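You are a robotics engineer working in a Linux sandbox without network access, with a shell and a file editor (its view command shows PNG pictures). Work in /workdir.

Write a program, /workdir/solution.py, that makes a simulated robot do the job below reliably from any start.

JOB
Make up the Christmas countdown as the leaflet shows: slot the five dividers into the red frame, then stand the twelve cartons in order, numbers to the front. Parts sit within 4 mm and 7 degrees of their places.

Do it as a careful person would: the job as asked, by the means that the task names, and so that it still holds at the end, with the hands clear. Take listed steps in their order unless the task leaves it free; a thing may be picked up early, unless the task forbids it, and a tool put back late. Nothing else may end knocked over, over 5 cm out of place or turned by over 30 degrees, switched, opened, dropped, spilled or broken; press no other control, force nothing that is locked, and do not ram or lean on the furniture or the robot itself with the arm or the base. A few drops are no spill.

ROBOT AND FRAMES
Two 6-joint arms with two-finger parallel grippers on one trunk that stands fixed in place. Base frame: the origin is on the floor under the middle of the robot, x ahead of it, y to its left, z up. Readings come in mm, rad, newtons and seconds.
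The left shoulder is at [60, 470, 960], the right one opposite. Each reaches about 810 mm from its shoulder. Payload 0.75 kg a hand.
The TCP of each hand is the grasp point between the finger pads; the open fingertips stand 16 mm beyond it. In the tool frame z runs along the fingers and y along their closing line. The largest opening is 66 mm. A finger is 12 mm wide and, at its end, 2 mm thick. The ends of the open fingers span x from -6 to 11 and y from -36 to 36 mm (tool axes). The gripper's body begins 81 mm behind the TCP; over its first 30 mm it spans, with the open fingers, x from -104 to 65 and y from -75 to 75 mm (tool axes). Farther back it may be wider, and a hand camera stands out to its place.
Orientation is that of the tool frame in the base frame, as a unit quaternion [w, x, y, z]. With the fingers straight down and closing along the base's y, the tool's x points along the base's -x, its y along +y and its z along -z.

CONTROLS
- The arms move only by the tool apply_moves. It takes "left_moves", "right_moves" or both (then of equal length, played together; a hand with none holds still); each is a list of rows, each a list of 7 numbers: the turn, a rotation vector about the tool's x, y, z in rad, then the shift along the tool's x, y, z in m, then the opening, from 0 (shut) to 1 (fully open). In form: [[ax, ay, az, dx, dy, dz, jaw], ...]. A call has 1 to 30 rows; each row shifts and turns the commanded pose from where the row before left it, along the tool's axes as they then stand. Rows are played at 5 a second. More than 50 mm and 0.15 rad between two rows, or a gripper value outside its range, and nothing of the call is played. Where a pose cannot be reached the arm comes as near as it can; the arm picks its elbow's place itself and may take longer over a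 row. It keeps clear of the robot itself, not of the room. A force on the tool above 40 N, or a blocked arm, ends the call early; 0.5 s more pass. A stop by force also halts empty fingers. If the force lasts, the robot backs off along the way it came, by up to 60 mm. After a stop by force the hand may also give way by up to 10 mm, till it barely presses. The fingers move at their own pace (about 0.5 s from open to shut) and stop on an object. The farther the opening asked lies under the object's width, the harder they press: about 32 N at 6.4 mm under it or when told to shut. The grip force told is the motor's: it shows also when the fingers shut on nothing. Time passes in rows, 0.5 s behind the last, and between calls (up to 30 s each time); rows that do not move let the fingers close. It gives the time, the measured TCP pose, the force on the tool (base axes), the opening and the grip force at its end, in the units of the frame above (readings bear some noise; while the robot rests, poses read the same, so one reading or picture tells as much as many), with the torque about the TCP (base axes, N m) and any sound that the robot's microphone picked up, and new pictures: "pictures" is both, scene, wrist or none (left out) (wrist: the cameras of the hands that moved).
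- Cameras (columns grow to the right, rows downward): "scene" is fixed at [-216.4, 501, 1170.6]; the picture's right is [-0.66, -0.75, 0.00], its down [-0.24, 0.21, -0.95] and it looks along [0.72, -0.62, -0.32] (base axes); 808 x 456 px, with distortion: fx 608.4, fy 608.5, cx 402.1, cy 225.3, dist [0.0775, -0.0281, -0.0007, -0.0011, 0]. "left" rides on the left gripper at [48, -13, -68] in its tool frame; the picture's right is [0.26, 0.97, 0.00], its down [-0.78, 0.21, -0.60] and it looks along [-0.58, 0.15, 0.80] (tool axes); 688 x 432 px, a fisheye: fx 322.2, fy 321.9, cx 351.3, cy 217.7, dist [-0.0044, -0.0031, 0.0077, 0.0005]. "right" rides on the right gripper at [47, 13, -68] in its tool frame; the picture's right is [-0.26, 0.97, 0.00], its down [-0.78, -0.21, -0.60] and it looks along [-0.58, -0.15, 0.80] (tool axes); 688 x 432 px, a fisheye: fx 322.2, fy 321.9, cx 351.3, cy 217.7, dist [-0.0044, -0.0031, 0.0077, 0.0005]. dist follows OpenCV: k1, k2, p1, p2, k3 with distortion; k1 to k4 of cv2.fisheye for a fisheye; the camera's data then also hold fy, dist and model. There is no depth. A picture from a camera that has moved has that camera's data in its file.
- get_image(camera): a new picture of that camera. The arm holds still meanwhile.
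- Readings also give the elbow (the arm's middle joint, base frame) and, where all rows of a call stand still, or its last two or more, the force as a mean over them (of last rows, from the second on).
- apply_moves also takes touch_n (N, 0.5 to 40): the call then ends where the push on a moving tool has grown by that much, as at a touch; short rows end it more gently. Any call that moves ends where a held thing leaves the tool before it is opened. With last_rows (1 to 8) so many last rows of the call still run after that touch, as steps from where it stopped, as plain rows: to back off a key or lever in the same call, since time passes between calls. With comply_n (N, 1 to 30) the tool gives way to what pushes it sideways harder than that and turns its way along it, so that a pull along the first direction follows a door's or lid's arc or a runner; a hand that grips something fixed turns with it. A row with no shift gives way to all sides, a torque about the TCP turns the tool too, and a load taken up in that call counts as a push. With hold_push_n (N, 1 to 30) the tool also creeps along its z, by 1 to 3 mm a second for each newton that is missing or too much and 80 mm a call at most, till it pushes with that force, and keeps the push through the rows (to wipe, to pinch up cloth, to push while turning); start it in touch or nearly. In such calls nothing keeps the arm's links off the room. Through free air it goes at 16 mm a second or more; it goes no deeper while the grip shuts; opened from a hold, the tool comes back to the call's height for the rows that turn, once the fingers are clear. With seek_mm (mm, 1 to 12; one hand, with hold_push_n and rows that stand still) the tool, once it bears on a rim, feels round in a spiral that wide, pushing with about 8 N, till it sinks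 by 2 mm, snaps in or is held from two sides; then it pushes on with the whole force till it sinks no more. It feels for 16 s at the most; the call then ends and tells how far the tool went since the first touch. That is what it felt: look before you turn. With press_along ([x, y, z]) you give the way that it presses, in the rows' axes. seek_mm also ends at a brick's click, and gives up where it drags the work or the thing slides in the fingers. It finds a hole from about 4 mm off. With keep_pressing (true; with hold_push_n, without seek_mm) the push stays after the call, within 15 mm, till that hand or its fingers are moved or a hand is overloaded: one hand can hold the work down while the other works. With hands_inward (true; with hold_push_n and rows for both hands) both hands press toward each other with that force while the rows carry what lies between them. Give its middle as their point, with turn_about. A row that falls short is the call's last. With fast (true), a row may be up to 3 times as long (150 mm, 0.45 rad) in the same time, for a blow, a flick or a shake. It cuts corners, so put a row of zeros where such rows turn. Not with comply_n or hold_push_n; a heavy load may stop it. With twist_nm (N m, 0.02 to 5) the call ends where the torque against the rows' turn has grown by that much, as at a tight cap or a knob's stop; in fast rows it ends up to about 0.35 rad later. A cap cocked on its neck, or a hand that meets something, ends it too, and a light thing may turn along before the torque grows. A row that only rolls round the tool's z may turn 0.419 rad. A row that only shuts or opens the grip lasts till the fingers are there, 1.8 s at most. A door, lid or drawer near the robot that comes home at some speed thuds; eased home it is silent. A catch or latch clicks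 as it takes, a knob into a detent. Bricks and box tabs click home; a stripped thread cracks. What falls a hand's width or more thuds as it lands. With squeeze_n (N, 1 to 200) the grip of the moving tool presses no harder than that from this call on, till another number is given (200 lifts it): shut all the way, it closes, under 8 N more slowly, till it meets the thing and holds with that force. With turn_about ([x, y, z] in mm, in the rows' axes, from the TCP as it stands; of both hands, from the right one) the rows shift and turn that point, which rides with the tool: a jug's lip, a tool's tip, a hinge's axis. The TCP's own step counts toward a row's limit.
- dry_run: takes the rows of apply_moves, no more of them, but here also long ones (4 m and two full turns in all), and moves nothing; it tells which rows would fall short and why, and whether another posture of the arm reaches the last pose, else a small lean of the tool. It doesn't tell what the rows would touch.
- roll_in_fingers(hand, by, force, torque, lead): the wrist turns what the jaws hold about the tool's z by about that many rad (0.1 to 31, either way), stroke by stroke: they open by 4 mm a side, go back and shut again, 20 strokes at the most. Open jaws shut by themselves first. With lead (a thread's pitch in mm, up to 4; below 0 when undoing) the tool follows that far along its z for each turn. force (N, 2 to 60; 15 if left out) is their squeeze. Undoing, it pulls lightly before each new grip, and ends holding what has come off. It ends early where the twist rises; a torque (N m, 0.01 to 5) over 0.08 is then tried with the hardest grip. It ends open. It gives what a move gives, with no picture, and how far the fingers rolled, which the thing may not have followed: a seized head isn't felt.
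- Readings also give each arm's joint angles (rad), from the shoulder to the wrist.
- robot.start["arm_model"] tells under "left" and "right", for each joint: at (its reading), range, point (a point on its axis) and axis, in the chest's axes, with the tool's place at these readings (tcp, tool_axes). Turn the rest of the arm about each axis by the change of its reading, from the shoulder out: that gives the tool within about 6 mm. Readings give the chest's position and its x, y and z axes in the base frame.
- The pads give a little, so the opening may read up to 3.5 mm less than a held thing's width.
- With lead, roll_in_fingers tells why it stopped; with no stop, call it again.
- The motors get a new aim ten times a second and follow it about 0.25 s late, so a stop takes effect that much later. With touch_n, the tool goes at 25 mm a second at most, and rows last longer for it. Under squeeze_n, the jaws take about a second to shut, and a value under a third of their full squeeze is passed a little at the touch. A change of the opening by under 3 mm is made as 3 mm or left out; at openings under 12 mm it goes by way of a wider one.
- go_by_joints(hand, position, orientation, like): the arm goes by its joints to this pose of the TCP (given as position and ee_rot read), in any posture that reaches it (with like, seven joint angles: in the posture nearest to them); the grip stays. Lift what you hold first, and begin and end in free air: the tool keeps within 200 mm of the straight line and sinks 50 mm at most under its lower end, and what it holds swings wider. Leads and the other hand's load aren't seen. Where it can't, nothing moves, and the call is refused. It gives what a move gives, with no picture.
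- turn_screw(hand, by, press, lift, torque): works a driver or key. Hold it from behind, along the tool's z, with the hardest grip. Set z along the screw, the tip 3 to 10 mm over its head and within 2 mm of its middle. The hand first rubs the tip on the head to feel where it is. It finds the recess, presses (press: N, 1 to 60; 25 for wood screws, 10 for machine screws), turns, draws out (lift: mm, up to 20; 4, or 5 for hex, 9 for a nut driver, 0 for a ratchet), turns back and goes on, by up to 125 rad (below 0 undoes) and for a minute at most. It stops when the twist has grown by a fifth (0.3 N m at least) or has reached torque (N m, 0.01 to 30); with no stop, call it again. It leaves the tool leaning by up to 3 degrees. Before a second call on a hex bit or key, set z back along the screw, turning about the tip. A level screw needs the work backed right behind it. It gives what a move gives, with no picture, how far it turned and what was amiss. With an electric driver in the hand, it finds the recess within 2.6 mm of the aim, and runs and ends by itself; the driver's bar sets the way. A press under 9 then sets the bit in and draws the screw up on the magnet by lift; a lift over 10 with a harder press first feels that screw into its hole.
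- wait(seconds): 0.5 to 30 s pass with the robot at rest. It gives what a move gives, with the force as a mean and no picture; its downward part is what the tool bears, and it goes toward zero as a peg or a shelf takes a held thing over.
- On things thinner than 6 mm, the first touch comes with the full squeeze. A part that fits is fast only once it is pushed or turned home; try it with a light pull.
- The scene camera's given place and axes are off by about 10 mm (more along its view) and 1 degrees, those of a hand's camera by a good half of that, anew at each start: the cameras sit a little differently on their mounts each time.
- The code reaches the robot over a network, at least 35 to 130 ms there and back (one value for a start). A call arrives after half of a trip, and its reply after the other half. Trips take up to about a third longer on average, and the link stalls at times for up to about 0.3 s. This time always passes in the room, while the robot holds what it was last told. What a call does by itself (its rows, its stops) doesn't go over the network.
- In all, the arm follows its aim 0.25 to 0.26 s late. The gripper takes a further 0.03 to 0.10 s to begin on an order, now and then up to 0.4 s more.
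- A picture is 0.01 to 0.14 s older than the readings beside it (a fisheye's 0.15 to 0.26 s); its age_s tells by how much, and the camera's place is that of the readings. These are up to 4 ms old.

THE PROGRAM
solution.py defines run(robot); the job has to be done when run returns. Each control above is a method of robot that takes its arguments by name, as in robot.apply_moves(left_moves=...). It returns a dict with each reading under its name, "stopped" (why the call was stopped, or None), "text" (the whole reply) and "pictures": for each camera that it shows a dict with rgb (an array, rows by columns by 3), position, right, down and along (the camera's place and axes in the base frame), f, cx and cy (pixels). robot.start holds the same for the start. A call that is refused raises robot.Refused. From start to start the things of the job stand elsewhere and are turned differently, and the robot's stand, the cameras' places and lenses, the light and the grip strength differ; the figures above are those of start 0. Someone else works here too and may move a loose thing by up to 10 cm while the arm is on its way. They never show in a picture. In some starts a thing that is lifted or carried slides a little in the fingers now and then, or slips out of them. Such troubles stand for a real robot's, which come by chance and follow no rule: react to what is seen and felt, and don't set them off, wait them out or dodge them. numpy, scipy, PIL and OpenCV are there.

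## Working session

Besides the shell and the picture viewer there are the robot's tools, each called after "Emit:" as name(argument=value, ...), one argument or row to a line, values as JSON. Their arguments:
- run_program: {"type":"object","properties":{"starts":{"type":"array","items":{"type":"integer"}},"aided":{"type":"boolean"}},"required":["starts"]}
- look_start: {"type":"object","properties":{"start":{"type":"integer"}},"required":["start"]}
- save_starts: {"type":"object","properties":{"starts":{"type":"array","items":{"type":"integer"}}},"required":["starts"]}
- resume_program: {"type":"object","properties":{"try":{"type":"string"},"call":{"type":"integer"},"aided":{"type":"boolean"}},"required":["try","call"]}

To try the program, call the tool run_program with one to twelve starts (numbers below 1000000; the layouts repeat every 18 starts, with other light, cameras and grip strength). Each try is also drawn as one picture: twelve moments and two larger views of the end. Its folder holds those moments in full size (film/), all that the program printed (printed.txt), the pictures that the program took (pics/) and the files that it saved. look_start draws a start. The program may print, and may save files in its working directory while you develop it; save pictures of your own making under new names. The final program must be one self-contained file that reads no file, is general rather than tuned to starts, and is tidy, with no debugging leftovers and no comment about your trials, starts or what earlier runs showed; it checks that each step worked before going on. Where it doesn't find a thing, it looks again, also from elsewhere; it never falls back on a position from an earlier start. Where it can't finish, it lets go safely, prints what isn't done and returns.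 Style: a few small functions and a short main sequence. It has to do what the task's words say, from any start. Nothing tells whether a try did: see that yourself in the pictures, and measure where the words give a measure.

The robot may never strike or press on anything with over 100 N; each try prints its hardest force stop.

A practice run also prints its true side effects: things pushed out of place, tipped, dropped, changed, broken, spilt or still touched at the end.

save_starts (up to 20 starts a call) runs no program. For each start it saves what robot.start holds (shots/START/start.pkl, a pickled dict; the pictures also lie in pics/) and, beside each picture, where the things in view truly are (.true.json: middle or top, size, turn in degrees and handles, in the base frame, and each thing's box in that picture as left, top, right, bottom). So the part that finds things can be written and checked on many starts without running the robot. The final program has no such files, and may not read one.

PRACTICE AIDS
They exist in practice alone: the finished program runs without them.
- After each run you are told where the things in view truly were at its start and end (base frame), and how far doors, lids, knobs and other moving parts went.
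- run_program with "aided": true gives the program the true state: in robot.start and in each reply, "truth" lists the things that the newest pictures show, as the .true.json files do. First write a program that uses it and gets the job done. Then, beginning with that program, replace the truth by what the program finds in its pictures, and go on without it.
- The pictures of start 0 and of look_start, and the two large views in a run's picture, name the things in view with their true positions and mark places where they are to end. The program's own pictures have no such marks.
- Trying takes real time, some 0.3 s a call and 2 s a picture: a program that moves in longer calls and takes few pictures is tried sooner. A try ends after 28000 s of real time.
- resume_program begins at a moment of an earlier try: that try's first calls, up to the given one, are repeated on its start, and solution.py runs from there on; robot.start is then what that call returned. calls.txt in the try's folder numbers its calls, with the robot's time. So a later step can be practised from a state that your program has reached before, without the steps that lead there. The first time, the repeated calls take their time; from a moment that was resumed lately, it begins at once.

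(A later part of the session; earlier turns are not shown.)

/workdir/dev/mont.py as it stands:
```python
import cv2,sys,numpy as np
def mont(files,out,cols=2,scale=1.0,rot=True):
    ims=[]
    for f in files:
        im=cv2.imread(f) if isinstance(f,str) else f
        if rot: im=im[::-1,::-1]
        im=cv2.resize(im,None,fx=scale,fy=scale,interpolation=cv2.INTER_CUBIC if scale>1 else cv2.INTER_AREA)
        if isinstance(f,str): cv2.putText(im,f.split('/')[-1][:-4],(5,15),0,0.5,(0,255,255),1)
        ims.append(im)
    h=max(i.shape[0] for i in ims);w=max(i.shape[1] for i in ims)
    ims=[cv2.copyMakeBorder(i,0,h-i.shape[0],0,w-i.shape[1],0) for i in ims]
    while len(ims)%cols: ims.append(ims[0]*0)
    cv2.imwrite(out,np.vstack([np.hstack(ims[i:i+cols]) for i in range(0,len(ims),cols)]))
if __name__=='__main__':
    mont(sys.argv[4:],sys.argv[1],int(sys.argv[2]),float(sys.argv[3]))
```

View /workdir/start0/pics/000_scene.png

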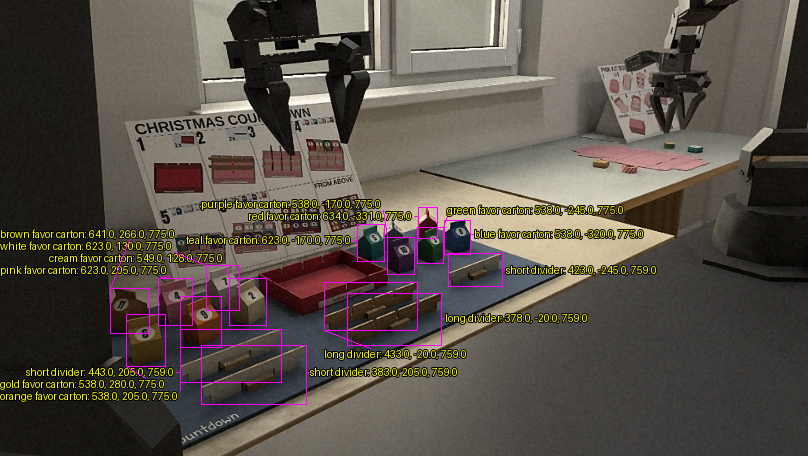

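```bash
cd /workdir && for r in 2 3 6; do echo == $r; grep -E "candidate|assigned|Trace" runs/008_start$r/notes.txt | cut -c1-140; done; cat runs/008_start2/printed.txt
```

```text
== 2
[35 114] candidate [  61.08 -300.52   -0.08] 5 support 0.49 [0.65 0.6  0.61] [-0.29 -1.46 -1.27]
[35 114] candidate [-25.71 149.7    0.86] -8 support 0.49 [0.7  0.56 0.77] [-0.07 -0.13 -0.31]
[35 114] candidate [  60.35 -225.36    0.43] -14 support 0.48 [0.63 0.6  0.72] [-0.56 -0.52 -0.43]
[35 114] candidate [  60.54 -150.13   -0.61] 8 support 0.48 [0.62 0.61 0.63] [-1.38 -0.53 -0.51]
[35 114] candidate [ 60.02 224.49   0.42] -5 support 0.47 [0.69 0.65 0.71] [-0.12 -0.54 -0.35]
[35 114] candidate [ 59.82 149.36   0.62] 5 support 0.47 [0.71 0.6  0.69] [-0.04 -0.04 -0.04]
[35 114] candidate [ -24.21 -150.8    -0.54] -4 support 0.46 [0.66 0.62 0.72] [-0.71 -1.05 -0.48]
[35 114] candidate [-24.8  225.96   0.29] 11 support 0.45 [0.71 0.57 0.71] [-0.12 -0.68 -1.41]
[35 114] candidate [ -43.98 -240.58    0.07] 56 support 0.45 [0.66 0.64 0.64] [-1.17 -0.59 -1.  ]
[35 114] candidate [ -24.27 -300.37   -0.14] -7 support 0.44 [0.66 0.65 0.57] [-1.5  -1.01 -0.44]
[35 114] candidate [-25.26 300.64   0.63] -14 support 0.44 [0.72 0.67 0.58] [-0.29 -0.49 -1.22]
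[35 114] candidate [ 60.46 300.8    0.28] 9 support 0.43 [0.6  0.66 0.65] [-0.53 -0.92 -1.32]
[35 114] candidate [-169.83   -4.12    1.01] 1 support 0.34 [0.14 0.2  0.22] [-0.53 -0.36 -0.13]
[35 114] candidate [-279.4  -409.94   -0.  ] 0 support 0.34 [0.21 0.13 0.51] [-0.02 -0.02 -0.02]
[35 114] candidate [-185.26  224.97    0.03] 0 support 0.34 [0.19 0.25 0.12] [-0.43 -0.32 -0.07]
[35 114] candidate [-170.19   41.79    0.01] -3 support 0.33 [0.15 0.1  0.15] [-0.02 -0.04 -0.01]
[35 114] assigned carton 1 (red) (array([ 547.5, -358.8,  747.7]), 6.5) 0.19
[35 114] assigned carton 2 (cream) (array([449.9,  89.2, 746.4]), -6.8) 0.05
[35 114] assigned carton 3 (green) (array([ 441. , -301.4,  747. ]), 57.5) 0.16
[35 114] assigned carton 4 (pink) (array([533.8, 166. , 746.1]), -3.3) 0.08
[35 114] assigned carton 5 (teal) (array([ 543.3, -208.5,  746.6]), 9.8) 0.22
[35 114] assigned carton 6 (gold) (array([446.7, 240.1, 745.6]), -13.1) 0.13
[35 114] assigned carton 7 (white) (array([535.4,  90.9, 746.6]), 6.1) 0.07
[35 114] assigned carton 8 (blue) (array([ 462.2, -360.7,  747.2]), -5.9) 0.09
[35 114] assigned carton 9 (orange) (array([449. , 165.5, 745.6]), 12.9) 0.21
[35 114] assigned carton 10 (purple) (array([ 458.6, -211.2,  746.2]), -2.8) 0.4
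[35 114] assigned carton 11 (brown) (array([532.4, 242.3, 745.7]), 10.5) 0.31
[35 114] assigned carton 12 (grey) (array([ 545. , -283.7,  747.9]), -12.7) 0.09
[35 114] candidate [-130.16   -0.1     0.22] 0 support 0.60 [0.75 0.56 0.79] 
[35 114] candidate [-185.25    0.1     0.15] 0 support 0.60 [0.66 0.63 0.66] 
[35 114] candidate [-230.59 -236.96    0.04] 0 support 0.54 [0.55 0.6  0.25] 
[35 114] candidate [-231.32  232.94   -0.13] 0 support 0.51 [0.42 0.23 0.49] 
[35 114] candidate [-231.39 -137.71   -0.02] 0 support 0.50 [0.51 0.6  0.54] 
[35 114] candidate [-233.27  128.65   -0.1 ] 0 support 0.46 [0.63 0.16 0.37] 
[35 114] assigned long divider (array([349.1, -63.1, 745.8]), 1.5) 22856.95
[35 114] assigned long divider (array([294. , -64.2, 745.4]), 1.4) 26985.97
[35 114] candidate [-181.62  226.33    0.03] 0 support 0.60 [0.74 0.85 0.72] 
[35 114] candidate [-120.01  226.32    0.17] 0 support 0.59 [0.66 0.53 0.7 ] 
[35 114] candidate [-140.38 -225.37    0.06] 0 support 0.59 [0.53 0.68 0.56] 
[35 114] candidate [-185.06   -2.34    0.04] 0 support 0.55 [0.57 0.   0.  ] 
[35 114] candidate [-130.    2.    0.] 0 support 0.54 [0 0 0] 
[35 114] candidate [-233.27  265.88   -0.01] 0 support 0.53 [0.55 0.11 0.41] 
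[35 114] candidate [-230.65 -258.01   -0.08] 0 support 0.53 [0.55 0.58 0.26] 
[35 114] assigned short divider (array([292.2, 162.1, 744.5]), 1.3) 66972.91
[35 114] assigned short divider (array([353.8, 163.5, 744.9]), 1.4) 65627.99
[35 114] assigned short divider (array([ 344.3, -288.5,  746.5]), 1.6) 53341.02
== 3
[35 112] candidate [-25.01 301.11   0.57] -14 support 0.47 [0.7  0.71 0.59] [-0.31 -0.5  -1.19]
[35 112] candidate [-24.59 150.21   0.39] -8 support 0.47 [0.75 0.68 0.7 ] [-0.08 -0.14 -0.34]
[35 112] candidate [ -24.52 -150.54   -0.59] -4 support 0.47 [0.64 0.67 0.79] [-0.55 -0.91 -0.44]
[35 112] candidate [ -34.85 -223.4    -0.45] 32 support 0.46 [0.74 0.61 0.75] [-0.72 -0.34 -0.72]
[35 112] candidate [ -24.93 -300.19   -0.28] -8 support 0.46 [0.71 0.68 0.65] [-1.46 -0.99 -0.46]
[35 112] candidate [-23.7  211.1    0.19] -41 support 0.45 [0.71 0.68 0.59] [-0.12 -0.62 -1.11]
[35 112] candidate [  60.43 -150.16   -0.55] 9 support 0.45 [0.7  0.6  0.72] [-1.48 -0.57 -0.54]
[35 112] candidate [ 60.31 150.46  -0.07] 4 support 0.44 [0.67 0.63 0.71] [-0.04 -0.03 -0.03]
[35 112] candidate [ 60.2  225.77   0.52] -4 support 0.43 [0.71 0.68 0.69] [-0.12 -0.55 -0.35]
[35 112] candidate [ 60.21 301.14   0.2 ] 9 support 0.42 [0.66 0.58 0.62] [-0.53 -0.91 -1.31]
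[35 112] candidate [  59.8  -225.01    0.04] -14 support 0.42 [0.59 0.6  0.73] [-0.57 -0.53 -0.45]
[35 112] candidate [  67.33 -291.69   -0.31] -44 support 0.42 [0.74 0.72 0.73] [-0.31 -1.56 -1.37]
[35 112] candidate [-191.95  224.97   -0.19] -1 support 0.37 [0.2  0.2  0.19] [-0.04 -0.06 -0.08]
[35 112] candidate [-162.84    1.73   -0.32] 0 support 0.35 [0.25 0.27 0.17] [-0.    0.01 -0.  ]
[35 112] candidate [-193.7   -51.95    0.22] 0 support 0.35 [0.22 0.32 0.18] [-0.04 -0.02 -0.02]
[35 112] candidate [-167.52   34.6     0.77] -8 support 0.33 [0.11 0.09 0.14] [-0.02 -0.03 -0.02]
[35 112] assigned carton 1 (red) (array([ 524.7, -215.3,  746.4]), -44.4) 0.06
[35 112] assigned carton 2 (cream) (array([434.3, 226.9, 746.9]), -8.1) 0.03
[35 112] assigned carton 3 (green) (array([ 422.7, -146.7,  745.9]), 31.9) 0.74
[35 112] assigned carton 4 (pink) (array([519.3, 302.2, 747.4]), -4.1) 0.07
[35 112] assigned carton 5 (teal) (array([518.3, -73.7, 746.2]), 8.7) 0.15
[35 112] assigned carton 6 (gold) (array([434.4, 377.8, 747.2]), -13.9) 0.17
[35 112] assigned carton 7 (white) (array([519.2, 226.9, 746.8]), 4.0) 0.07
[35 112] assigned carton 8 (blue) (array([ 432.4, -223.5,  746.1]), -7.7) 0.12
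[35 112] assigned carton 9 (orange) (array([435.4, 287.8, 746.7]), -40.9) 0.51
[35 112] assigned carton 10 (purple) (array([433.3, -73.8, 745.8]), -4.3) 0.61
[35 112] assigned carton 11 (brown) (array([519.6, 377.6, 747.1]), 8.8) 0.32
[35 112] assigned carton 12 (grey) (array([ 517.4, -148.6,  746.8]), -14.3) 0.07
[35 112] candidate [-130.07    0.07    0.13] 0 support 0.60 [0.81 0.78 0.76] 
[35 112] candidate [-185.68   -0.03   -0.07] 0 support 0.60 [0.83 0.73 0.83] 
[35 112] candidate [-231.99 -237.12   -0.1 ] 0 support 0.57 [0.67 0.51 0.46] 
[35 112] candidate [-232.26 -134.5    -0.07] 0 support 0.50 [0.27 0.7  0.52] 
[35 112] candidate [-233.96  223.7    -0.19] 0 support 0.50 [0.63 0.55 0.33] 
[35 112] candidate [-181.13  246.09    0.05] 0 support 0.47 [0.6  0.54 0.47] 
[35 112] assigned long divider (array([328.3,  77.1, 746.2]), -0.1) 22831.72
[35 112] assigned long divider (array([272.7,  77.2, 745.8]), -0.1) 27129.66
[35 112] candidate [-140.87 -225.92    0.06] 0 support 0.62 [0.68 0.81 0.61] 
[35 112] candidate [-181.13  224.99    0.09] 0 support 0.60 [0.74 0.7  0.85] 
[35 112] candidate [-121.25  225.64    0.02] 0 support 0.59 [0.83 0.64 0.68] 
[35 112] candidate [-231.96 -261.82    0.02] 0 support 0.57 [0.7  0.34 0.38] 
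[35 112] candidate [-130.    2.    0.] 0 support 0.54 [0 0 0] 
[35 112] candidate [-184.77    4.      0.04] 0 support 0.53 [0.75 0.   0.  ] 
[35 112] candidate [-232.15 -186.63    0.05] 0 support 0.51 [0.74 0.32 0.48] 
[35 112] assigned short divider (array([337.9, 302.7, 746.2]), -0.2) 48436.24
[35 112] assigned short divider (array([278. , 302.2, 746. ]), -0.1) 83439.59
[35 112] assigned short divider (array([ 316.7, -148.8,  746. ]), -0.1) 53679.24
== 6
[35 112] candidate [ -24.33 -131.34   -0.82] 10 support 0.46 [0.6  0.51 0.58] [-0.8  -1.13 -0.56]
[35 112] candidate [  -6.58 -222.1     0.29] -41 support 0.46 [0.57 0.56 0.65] [-0.53 -0.16 -0.45]
[35 112] candidate [ -25.8  -300.93    0.32] -9 support 0.45 [0.6  0.62 0.54] [-1.48 -1.02 -0.47]
[35 112] candidate [-25.53 149.62   0.76] -8 support 0.44 [0.62 0.62 0.7 ] [-0.08 -0.13 -0.29]
[35 112] candidate [-24.61 224.69   0.85] 12 support 0.43 [0.72 0.64 0.57] [-0.12 -0.69 -1.43]
[35 112] candidate [  59.77 -149.94   -0.37] 9 support 0.42 [0.56 0.61 0.66] [-1.4  -0.56 -0.54]
[35 112] candidate [ 60.   224.81   0.55] -4 support 0.42 [0.69 0.72 0.57] [-0.12 -0.55 -0.36]
[35 112] candidate [  46.47 -284.88   -0.14] 77 support 0.41 [0.7  0.64 0.63] [-0.2  -1.28 -1.15]
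[35 112] candidate [-15.01 295.48   0.33] 37 support 0.41 [0.7  0.67 0.63] [-0.29 -0.49 -1.13]
[35 112] candidate [  59.78 -224.95   -0.22] -14 support 0.41 [0.51 0.49 0.56] [-0.57 -0.53 -0.43]
[35 112] candidate [-191.17  225.83   -0.13] 0 support 0.39 [0.19 0.25 0.15] [-0.09 -0.1  -0.11]
[35 112] candidate [ 60.12 300.8    0.26] 9 support 0.38 [0.58 0.58 0.59] [-0.53 -0.91 -1.32]
[35 112] candidate [ 60.   150.22   0.42] 4 support 0.37 [0.6  0.61 0.77] [-0.05 -0.04 -0.05]
[35 112] candidate [-246.88 -266.56    0.8 ] 0 support 0.37 [0.24 0.14 0.17] [-0. -0. -0.]
[35 112] candidate [-147.73 -226.35   -0.01] 0 support 0.37 [0.17 0.25 0.34] [-0.14 -0.14 -0.12]
[35 112] candidate [-170.83  -38.79    0.89] 0 support 0.36 [0.25 0.11 0.19] [-0.14 -0.06 -0.  ]
[35 112] assigned carton 1 (red) (array([ 597.6, -210.6,  751.5]), 76.3) 0.42
[35 112] assigned carton 2 (cream) (array([529.5, 224.5, 749.6]), -8.5) 0.07
[35 112] assigned carton 3 (green) (array([ 545.1, -147.3,  751.4]), -41.5) 1.1
[35 112] assigned carton 4 (pink) (array([615.8, 298.9, 749.3]), -4.6) 0.07
[35 112] assigned carton 5 (teal) (array([612.1, -75.8, 750.5]), 8.3) 0.21
[35 112] assigned carton 6 (gold) (array([541.4, 370.3, 748.4]), 36.1) 0.19
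[35 112] assigned carton 7 (white) (array([615.1, 224.4, 749.6]), 3.7) 0.08
[35 112] assigned carton 8 (blue) (array([ 525.1, -226. ,  751.8]), -9.3) 0.09
[35 112] assigned carton 9 (orange) (array([531.2, 299.6, 749.3]), 11.4) 0.18
[35 112] assigned carton 10 (purple) (array([528.2, -56.4, 749.7]), 9.4) 0.3
[35 112] assigned carton 11 (brown) (array([616.6, 374.9, 748.5]), 8.8) 0.32
[35 112] assigned carton 12 (grey) (array([ 611.4, -150.8,  751.1]), -14.5) 0.08
[35 112] candidate [-130.68    0.03   -0.3 ] 0 support 0.61 [0.62 0.79 0.53] 
[35 112] candidate [-234.5  -233.48   -0.06] 0 support 0.60 [0.59 0.36 0.39] 
[35 112] candidate [-185.78    0.11    0.06] 0 support 0.59 [0.6  0.64 0.69] 
[35 112] candidate [-232.9   235.84   -0.18] 0 support 0.55 [0.67 0.54 0.5 ] 
[35 112] candidate [-266.64 -290.14    0.02] 0 support 0.52 [0.73 0.13 0.57] 
[35 112] candidate [-234.48 -136.49   -0.15] 0 support 0.51 [0.55 0.46 0.54] 
[35 112] assigned long divider (array([423. ,  75.9, 749.1]), -0.5) 23016.24
[35 112] assigned long divider (array([ 317.1, -156.6,  750.3]), -0.4) 100105.88
[35 112] candidate [-181.16  225.21    0.07] 0 support 0.63 [0.79 0.76 0.46] 
[35 112] candidate [-141.9  -226.28    0.13] 0 support 0.63 [0.58 0.5  0.6 ] 
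[35 112] candidate [-121.18  226.32    0.33] 0 support 0.60 [0.61 0.78 0.63] 
[35 112] candidate [-237.85 -260.72    0.15] 0 support 0.60 [0.57 0.67 0.3 ] 
[35 112] candidate [-233.    261.95    0.02] 0 support 0.55 [0.72 0.52 0.26] 
[35 112] candidate [-130.82   -1.58    0.09] 0 support 0.55 [0.47 0.4  0.73] 
[35 112] candidate [-234.66 -184.13   -0.02] 0 support 0.55 [0.72 0.51 0.12] 
[35 112] assigned short divider (array([434.6, 302.1, 748.4]), -0.5) 48663.9
[35 112] assigned short divider (array([374.6, 301.6, 747.9]), -0.5) 83548.64
[35 112] assigned short divider (array([ 409.7, -150.3,  750.8]), -0.7) 54103.36
real 90 cpu 11 calls 35 sim 113.9
```

```bash
cd /workdir && for r in 2 13; do echo == $r; grep -E "frame|fingers|skipped" runs/008_start$r/notes.txt | cut -c1-160; done
```

```text
== 2
[3 8] fingers left 66.1 0.91 [ 0.04 -0.06 -0.25] [-2.69 -1.77 -0.35] [0.06 0.06 0.16]
[3 8] frame by colour [481.25 -77.1  710.81]
[3 8] frame left 0.64 [-1.67 -1.03  3.11] [ -7.18 -12.    37.74] sd [40.35 39.3  40.48] [0.56 0.33 1.2 ]
[4 10] frame left 0.66 [-0.59 -0.22 -0.08] [-0.94 -2.26 -0.13] sd [3.81 2.26 2.07] [0.2  0.15 0.48]
[4 10] fingers left 66.1 0.83 [ 0.02 -0.1  -0.28] [-2.69 -1.78 -0.35] [0.05 0.05 0.13]
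[5 12] frame left 0.73 [ 0.11 -0.17 -0.2 ] [ 0.1  -0.75 -1.7 ] sd [3.48 2.52 3.79] [0.18 0.1  0.22]
[5 12] fingers left 50.1 0.86 [ 0.01 -0.08 -0.28] [-2.71 -1.78 -0.33] [0.05 0.04 0.12]
[6 17] frame left 0.73 [ 0.63 -0.16  0.25] [ 0.88 -2.6  -2.12] sd [10.14  7.86  5.51] [0.09 0.22 0.2 ]
[6 17] fingers left 66.1 0.9 [ 0.02 -0.08 -0.24] [-2.64 -1.7  -0.33] [0.05 0.04 0.11]
[7 20] frame left 0.77 [0.06 0.08 0.13] [ 0.53 -0.66  1.17] sd [1.7  1.69 1.39] [0.08 0.15 0.21]
[7 20] fingers left 50.1 0.83 [ 0.02 -0.09 -0.23] [-2.64 -1.66 -0.35] [0.05 0.04 0.12]
[8 23] frame left 0.7 [-0.04 -0.04  0.05] [ 0.13 -0.1  -0.53] sd [0.63 0.94 0.97] [0.17 0.15 0.27]
[8 23] fingers left 66.1 0.78 [ 0.04 -0.08 -0.19] [-2.68 -1.66 -0.32] [0.05 0.05 0.11]
[10 31] frame left 0.79 [-0.12 -0.33  0.  ] [ 0.88 -0.82 -0.2 ] sd [1.23 1.39 1.06] [0.07 0.11 0.2 ]
[10 31] fingers left 50.1 0.82 [ 0.05 -0.08 -0.19] [-2.63 -1.72 -0.15] [0.05 0.04 0.12]
[11 34] frame left 0.57 [-0.01  0.04 -0.01] [0.12 0.09 0.28] sd [0.65 0.69 0.54] [0.11 0.12 0.26]
[11 34] fingers left 66.1 0.83 [ 0.03 -0.07 -0.22] [-2.68 -1.77 -0.11] [0.05 0.04 0.11]
[13 44] frame right 0.58 [-0.16  0.72  0.07] [11.79 15.75  7.1 ] sd [37.69 37.88 37.29] [0.19 0.15 0.49]
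[13 44] fingers right 66.1 0.86 [-0.06  0.31  0.29] [4.04 2.33 5.69] [0.06 0.06 0.17]
[14 46] frame right 0.64 [-0.09  0.31  0.22] [-2.78 -0.47 -3.84] sd [7.41 9.13 8.3 ] [0.19 0.11 0.24]
[14 46] fingers right 50.1 0.76 [-0.09  0.35  0.28] [4.04 2.33 5.75] [0.05 0.04 0.14]
[15 52] frame right 0.6 [0.05 0.23 0.54] [-1.32  1.62  4.74] sd [11.01  8.48  3.15] [0.09 0.26 0.23]
[15 52] fingers right 66.1 0.78 [-0.08  0.31  0.3 ] [3.99 2.33 5.84] [0.05 0.05 0.12]
[16 54] frame right 0.62 [-0.13  0.28  0.12] [0.5  0.11 0.48] sd [1.05 1.26 0.79] [0.1  0.16 0.22]
[16 54] fingers right 50.1 0.8 [-0.08  0.27  0.29] [4.   2.35 5.91] [0.05 0.04 0.13]
[17 58] frame right 0.69 [ 0.17 -0.01 -0.03] [-0.32 -0.53 -0.52] sd [0.84 0.87 1.19] [0.17 0.18 0.29]
[17 58] fingers right 66.1 0.82 [-0.07  0.25  0.28] [3.96 2.28 5.94] [0.04 0.04 0.12]
[19 65] frame right 0.62 [ 0.19 -0.27 -0.41] [ 2.28  0.11 -0.13] sd [1.31 1.47 1.01] [0.08 0.13 0.22]
[19 65] fingers right 50.1 0.83 [-0.09  0.26  0.3 ] [3.96 2.39 6.06] [0.05 0.04 0.12]
[20 69] frame right 0.61 [-0.08 -0.08  0.05] [ 0.54  0.38 -0.12] sd [0.85 0.75 0.83] [0.09 0.13 0.27]
[20 69] fingers right 66.1 0.84 [-0.1   0.25  0.31] [3.92 2.41 6.02] [0.04 0.04 0.12]
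[21 72] frame right 0.71 [ 0.06 -0.    0.02] [0.09 0.43 0.59] sd [1.01 1.3  0.86] [0.52 0.24 0.54]
[22 75] frame right 0.75 [ 0.1  -0.   -0.03] [-0.45 -1.23 -0.95] sd [1.54 1.1  1.03] [0.57 1.1  1.01]
[23 77] frame right 0.78 [-0.04  0.    0.01] [ 0.11  0.9  -0.18] sd [1.27 1.47 1.31] [0.32 0.54 0.78]
[24 80] frame right 0.71 [ 0.04 -0.01  0.02] [-0.01 -0.05 -0.25] sd [0.64 0.63 0.75] [0.22 0.2  0.41]
[25 84] frame right 0.56 [-0.01 -0.03  0.02] [-0.4  -0.25 -0.21] sd [0.8  0.7  0.78] [0.23 0.41 0.42]
[26 86] frame right 0.6 [-0.   -0.04  0.01] [-0.24 -0.15  0.18] sd [0.81 0.78 0.79] [0.25 0.54 0.45]
[27 88] frame right 0.66 [0.02 0.   0.01] [ 0.2  -0.18 -0.12] sd [0.76 0.77 0.83] [0.24 0.36 0.43]
[29 98] frame left 0.72 [0.07 0.   0.01] [ 0.31  0.01 -0.09] sd [0.81 1.34 0.79] [0.35 0.22 0.38]
[30 100] frame left 0.7 [ 0.02 -0.03 -0.03] [ 0.16 -0.33 -0.04] sd [1.14 0.98 0.97] [0.31 0.51 0.51]
[31 103] frame left 0.71 [-0.16  0.05 -0.03] [-0.03  1.3   0.54] sd [1.07 0.92 0.92] [0.24 0.41 0.55]
[32 105] frame left 0.74 [ 0.   -0.    0.01] [0.07 0.12 0.03] sd [0.62 0.61 0.59] [0.2  0.18 0.35]
[33 110] frame left 0.68 [-0.01  0.02  0.01] [-0.01  0.14 -0.06] sd [0.8  0.65 0.74] [0.19 0.36 0.35]
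[34 111] frame left 0.61 [-0.01  0.06 -0.01] [0.14 0.26 0.1 ] sd [0.78 0.67 0.74] [0.27 0.47 0.39]
[35 114] frame left 0.71 [0.04 0.07 0.03] [ 0.08 -0.12  0.02] sd [0.72 0.75 0.78] [0.24 0.35 0.39]
== 13
[3 8] fingers left 66.0 0.91 [0.33 0.28 0.34] [-1.32 -8.58 -2.35] [0.06 0.06 0.15]
[3 8] frame by colour [483.22 -85.31 713.13]
[3 8] frame left 0.57 [-1.54 -0.2   2.75] [ -9.81 -11.34  35.22] sd [40.44 39.23 40.73] [0.65 0.39 1.33]
[4 10] frame left 0.66 [-0.03 -0.37 -0.43] [ 1.3  -1.42  4.3 ] sd [3.97 2.59 2.4 ] [0.22 0.18 0.54]
[4 10] fingers left 66.0 0.75 [0.33 0.29 0.33] [-1.36 -8.6  -2.27] [0.05 0.05 0.12]
[5 13] frame left 0.66 [0.38 0.04 0.07] [-0.16  0.7  -1.46] sd [3.62 2.43 3.72] [0.19 0.1  0.22]
[5 13] fingers left 49.9 0.83 [0.3  0.34 0.32] [-1.3  -8.58 -2.33] [0.05 0.04 0.12]
[6 18] frame left 0.63 [-0.19 -0.68 -0.24] [2.6  2.05 2.01] sd [9.79 6.92 4.25] [0.09 0.24 0.21]
[6 18] fingers left 66.0 0.85 [0.36 0.32 0.38] [-1.31 -8.47 -2.38] [0.05 0.05 0.11]
[7 20] frame left 0.68 [0.07 0.22 0.09] [ 0.79 -0.43  0.66] sd [1.5  1.64 1.58] [0.09 0.16 0.22]
[7 20] fingers left 49.9 0.89 [0.38 0.32 0.42] [-1.28 -8.45 -2.47] [0.05 0.04 0.12]
[8 24] frame left 0.66 [ 0.02 -0.04 -0.  ] [-0.17 -0.28 -0.18] sd [0.63 0.89 0.95] [0.16 0.14 0.26]
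[8 24] fingers left 66.0 0.74 [0.4  0.34 0.45] [-1.33 -8.38 -2.4 ] [0.05 0.05 0.12]
[10 32] frame left 0.64 [ 0.24 -0.16 -0.23] [ 0.86 -0.16 -0.27] sd [1.23 1.37 1.04] [0.09 0.12 0.23]
[10 32] fingers left 49.9 0.7 [0.41 0.34 0.45] [-1.21 -8.47 -2.26] [0.05 0.04 0.12]
[11 35] frame left 0.52 [ 0.03 -0.01 -0.04] [-0.27  0.1   0.24] sd [0.66 0.71 0.57] [0.13 0.12 0.29]
[11 35] fingers left 66.0 0.83 [0.39 0.35 0.41] [-1.33 -8.59 -2.13] [0.05 0.04 0.11]
[13 45] frame right 0.46 [-2.92  1.58 -4.16] [ 5.21 -4.53 20.28] sd [37.63 37.82 37.21] [0.2  0.16 0.37]
[13 45] fingers right 66.0 0.82 [-0.19 -0.22 -0.26] [-2.87  0.51 -4.66] [0.07 0.07 0.16]
[14 48] frame right 0.7 [-0.35  0.26 -0.73] [ 8.71  5.38 -9.49] sd [6.69 8.53 8.  ] [0.2  0.11 0.25]
[14 48] fingers right 49.9 0.78 [-0.33 -0.26 -0.38] [-2.84  0.51 -4.7 ] [0.06 0.05 0.14]
[15 54] frame right 0.64 [0.95 1.82 0.88] [-3.23  3.34  8.18] sd [10.55  8.62  3.3 ] [0.09 0.23 0.21]
[15 54] fingers right 66.0 0.84 [-0.33 -0.28 -0.34] [-2.89  0.52 -4.52] [0.05 0.05 0.11]
[16 56] frame right 0.6 [-0.11 -0.26 -0.27] [-1.37 -2.46 -4.75] sd [1.04 1.43 0.87] [0.09 0.15 0.22]
[16 56] fingers right 49.9 0.78 [-0.32 -0.29 -0.33] [-2.83  0.56 -4.49] [0.05 0.04 0.12]
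[17 59] frame right 0.7 [ 0.64 -0.11 -0.09] [-0.02 -2.6  -0.05] sd [0.92 1.   1.1 ] [0.16 0.18 0.28]
[17 59] fingers right 66.0 0.72 [-0.31 -0.29 -0.33] [-2.93  0.43 -4.42] [0.05 0.05 0.12]
[19 67] frame right 0.52 [0.08 0.27 0.82] [-1.06 -2.53 -2.57] sd [1.33 1.46 1.05] [0.08 0.12 0.24]
[19 67] fingers right 49.9 0.8 [-0.31 -0.29 -0.31] [-2.88  0.61 -4.39] [0.05 0.04 0.12]
[20 70] frame right 0.31 [ 0.06 -0.08 -0.02] [-0.53 -0.28 -0.26] sd [0.76 0.73 0.77] [0.15 0.15 0.31]
[20 70] fingers right 66.0 0.81 [-0.31 -0.29 -0.28] [-2.96  0.61 -4.42] [0.05 0.04 0.11]
[21 74] frame right 0.23 [-0.08  0.03  0.03] [0.5  0.33 0.23] sd [1.17 1.3  0.91] [0.5  0.23 0.53]
[22 76] frame right 0.23 [ 0.25 -0.36 -0.32] [-3.79 -2.2  -1.22] sd [1.92 1.7  1.44] [0.6  1.02 1.02]
[23 79] frame right 0.46 [0.39 0.09 0.06] [ 0.16 -3.55 -1.94] sd [2.08 1.89 1.57] [0.55 0.84 1.22]
[24 81] frame right 0.44 [-0.04 -0.02  0.04] [-1.21  0.95 -0.87] sd [0.7  0.75 1.01] [0.3  0.23 0.47]
[25 86] frame right 0.36 [0.01 0.06 0.1 ] [-0.64 -0.77 -0.63] sd [0.86 0.84 1.1 ] [0.36 0.63 0.59]
[26 87] frame right 0.42 [0.   0.09 0.1 ] [-0.52 -1.37 -1.21] sd [1.08 1.24 1.28] [0.42 0.96 0.72]
[27 90] frame right 0.11 [0.04 0.04 0.02] [ 0.5  -0.11 -0.26] sd [1.29 1.18 1.23] [0.46 0.69 0.76]
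[29 100] frame left 0.61 [-0.05 -0.05  0.01] [ 0.1  -0.57 -0.6 ] sd [0.83 1.4  0.79] [0.36 0.21 0.38]
[30 102] frame left 0.76 [-0.   -0.12 -0.11] [ 0.38  0.18 -0.76] sd [1.16 0.99 0.98] [0.25 0.35 0.42]
[31 105] frame left 0.63 [-0.09 -0.01 -0.  ] [-0.44  0.84 -0.02] sd [1.07 0.91 0.9 ] [0.23 0.39 0.52]
[32 107] frame left 0.66 [0.03 0.04 0.06] [-0.17 -0.27  0.14] sd [0.63 0.61 0.57] [0.21 0.19 0.35]
[33 112] frame left 0.61 [ 0.09 -0.05  0.02] [-0.37 -0.04  0.06] sd [0.8  0.65 0.73] [0.19 0.35 0.35]
[34 113] frame left 0.59 [-0.04  0.08 -0.01] [0.12 0.49 0.09] sd [0.79 0.66 0.74] [0.27 0.46 0.38]
[35 116] frame left 0.67 [ 0.08  0.   -0.01] [ 0.06 -0.07  0.36] sd [0.71 0.74 0.78] [0.21 0.34 0.39]
```

```bash
cd /workdir/dev && python show.py 8_6 2 1.2 23 24 25 26 raw && cp a.png b.png && python show.py 8_3 2 1.2 24 25 32 33 raw
```

```text
(no output)
```

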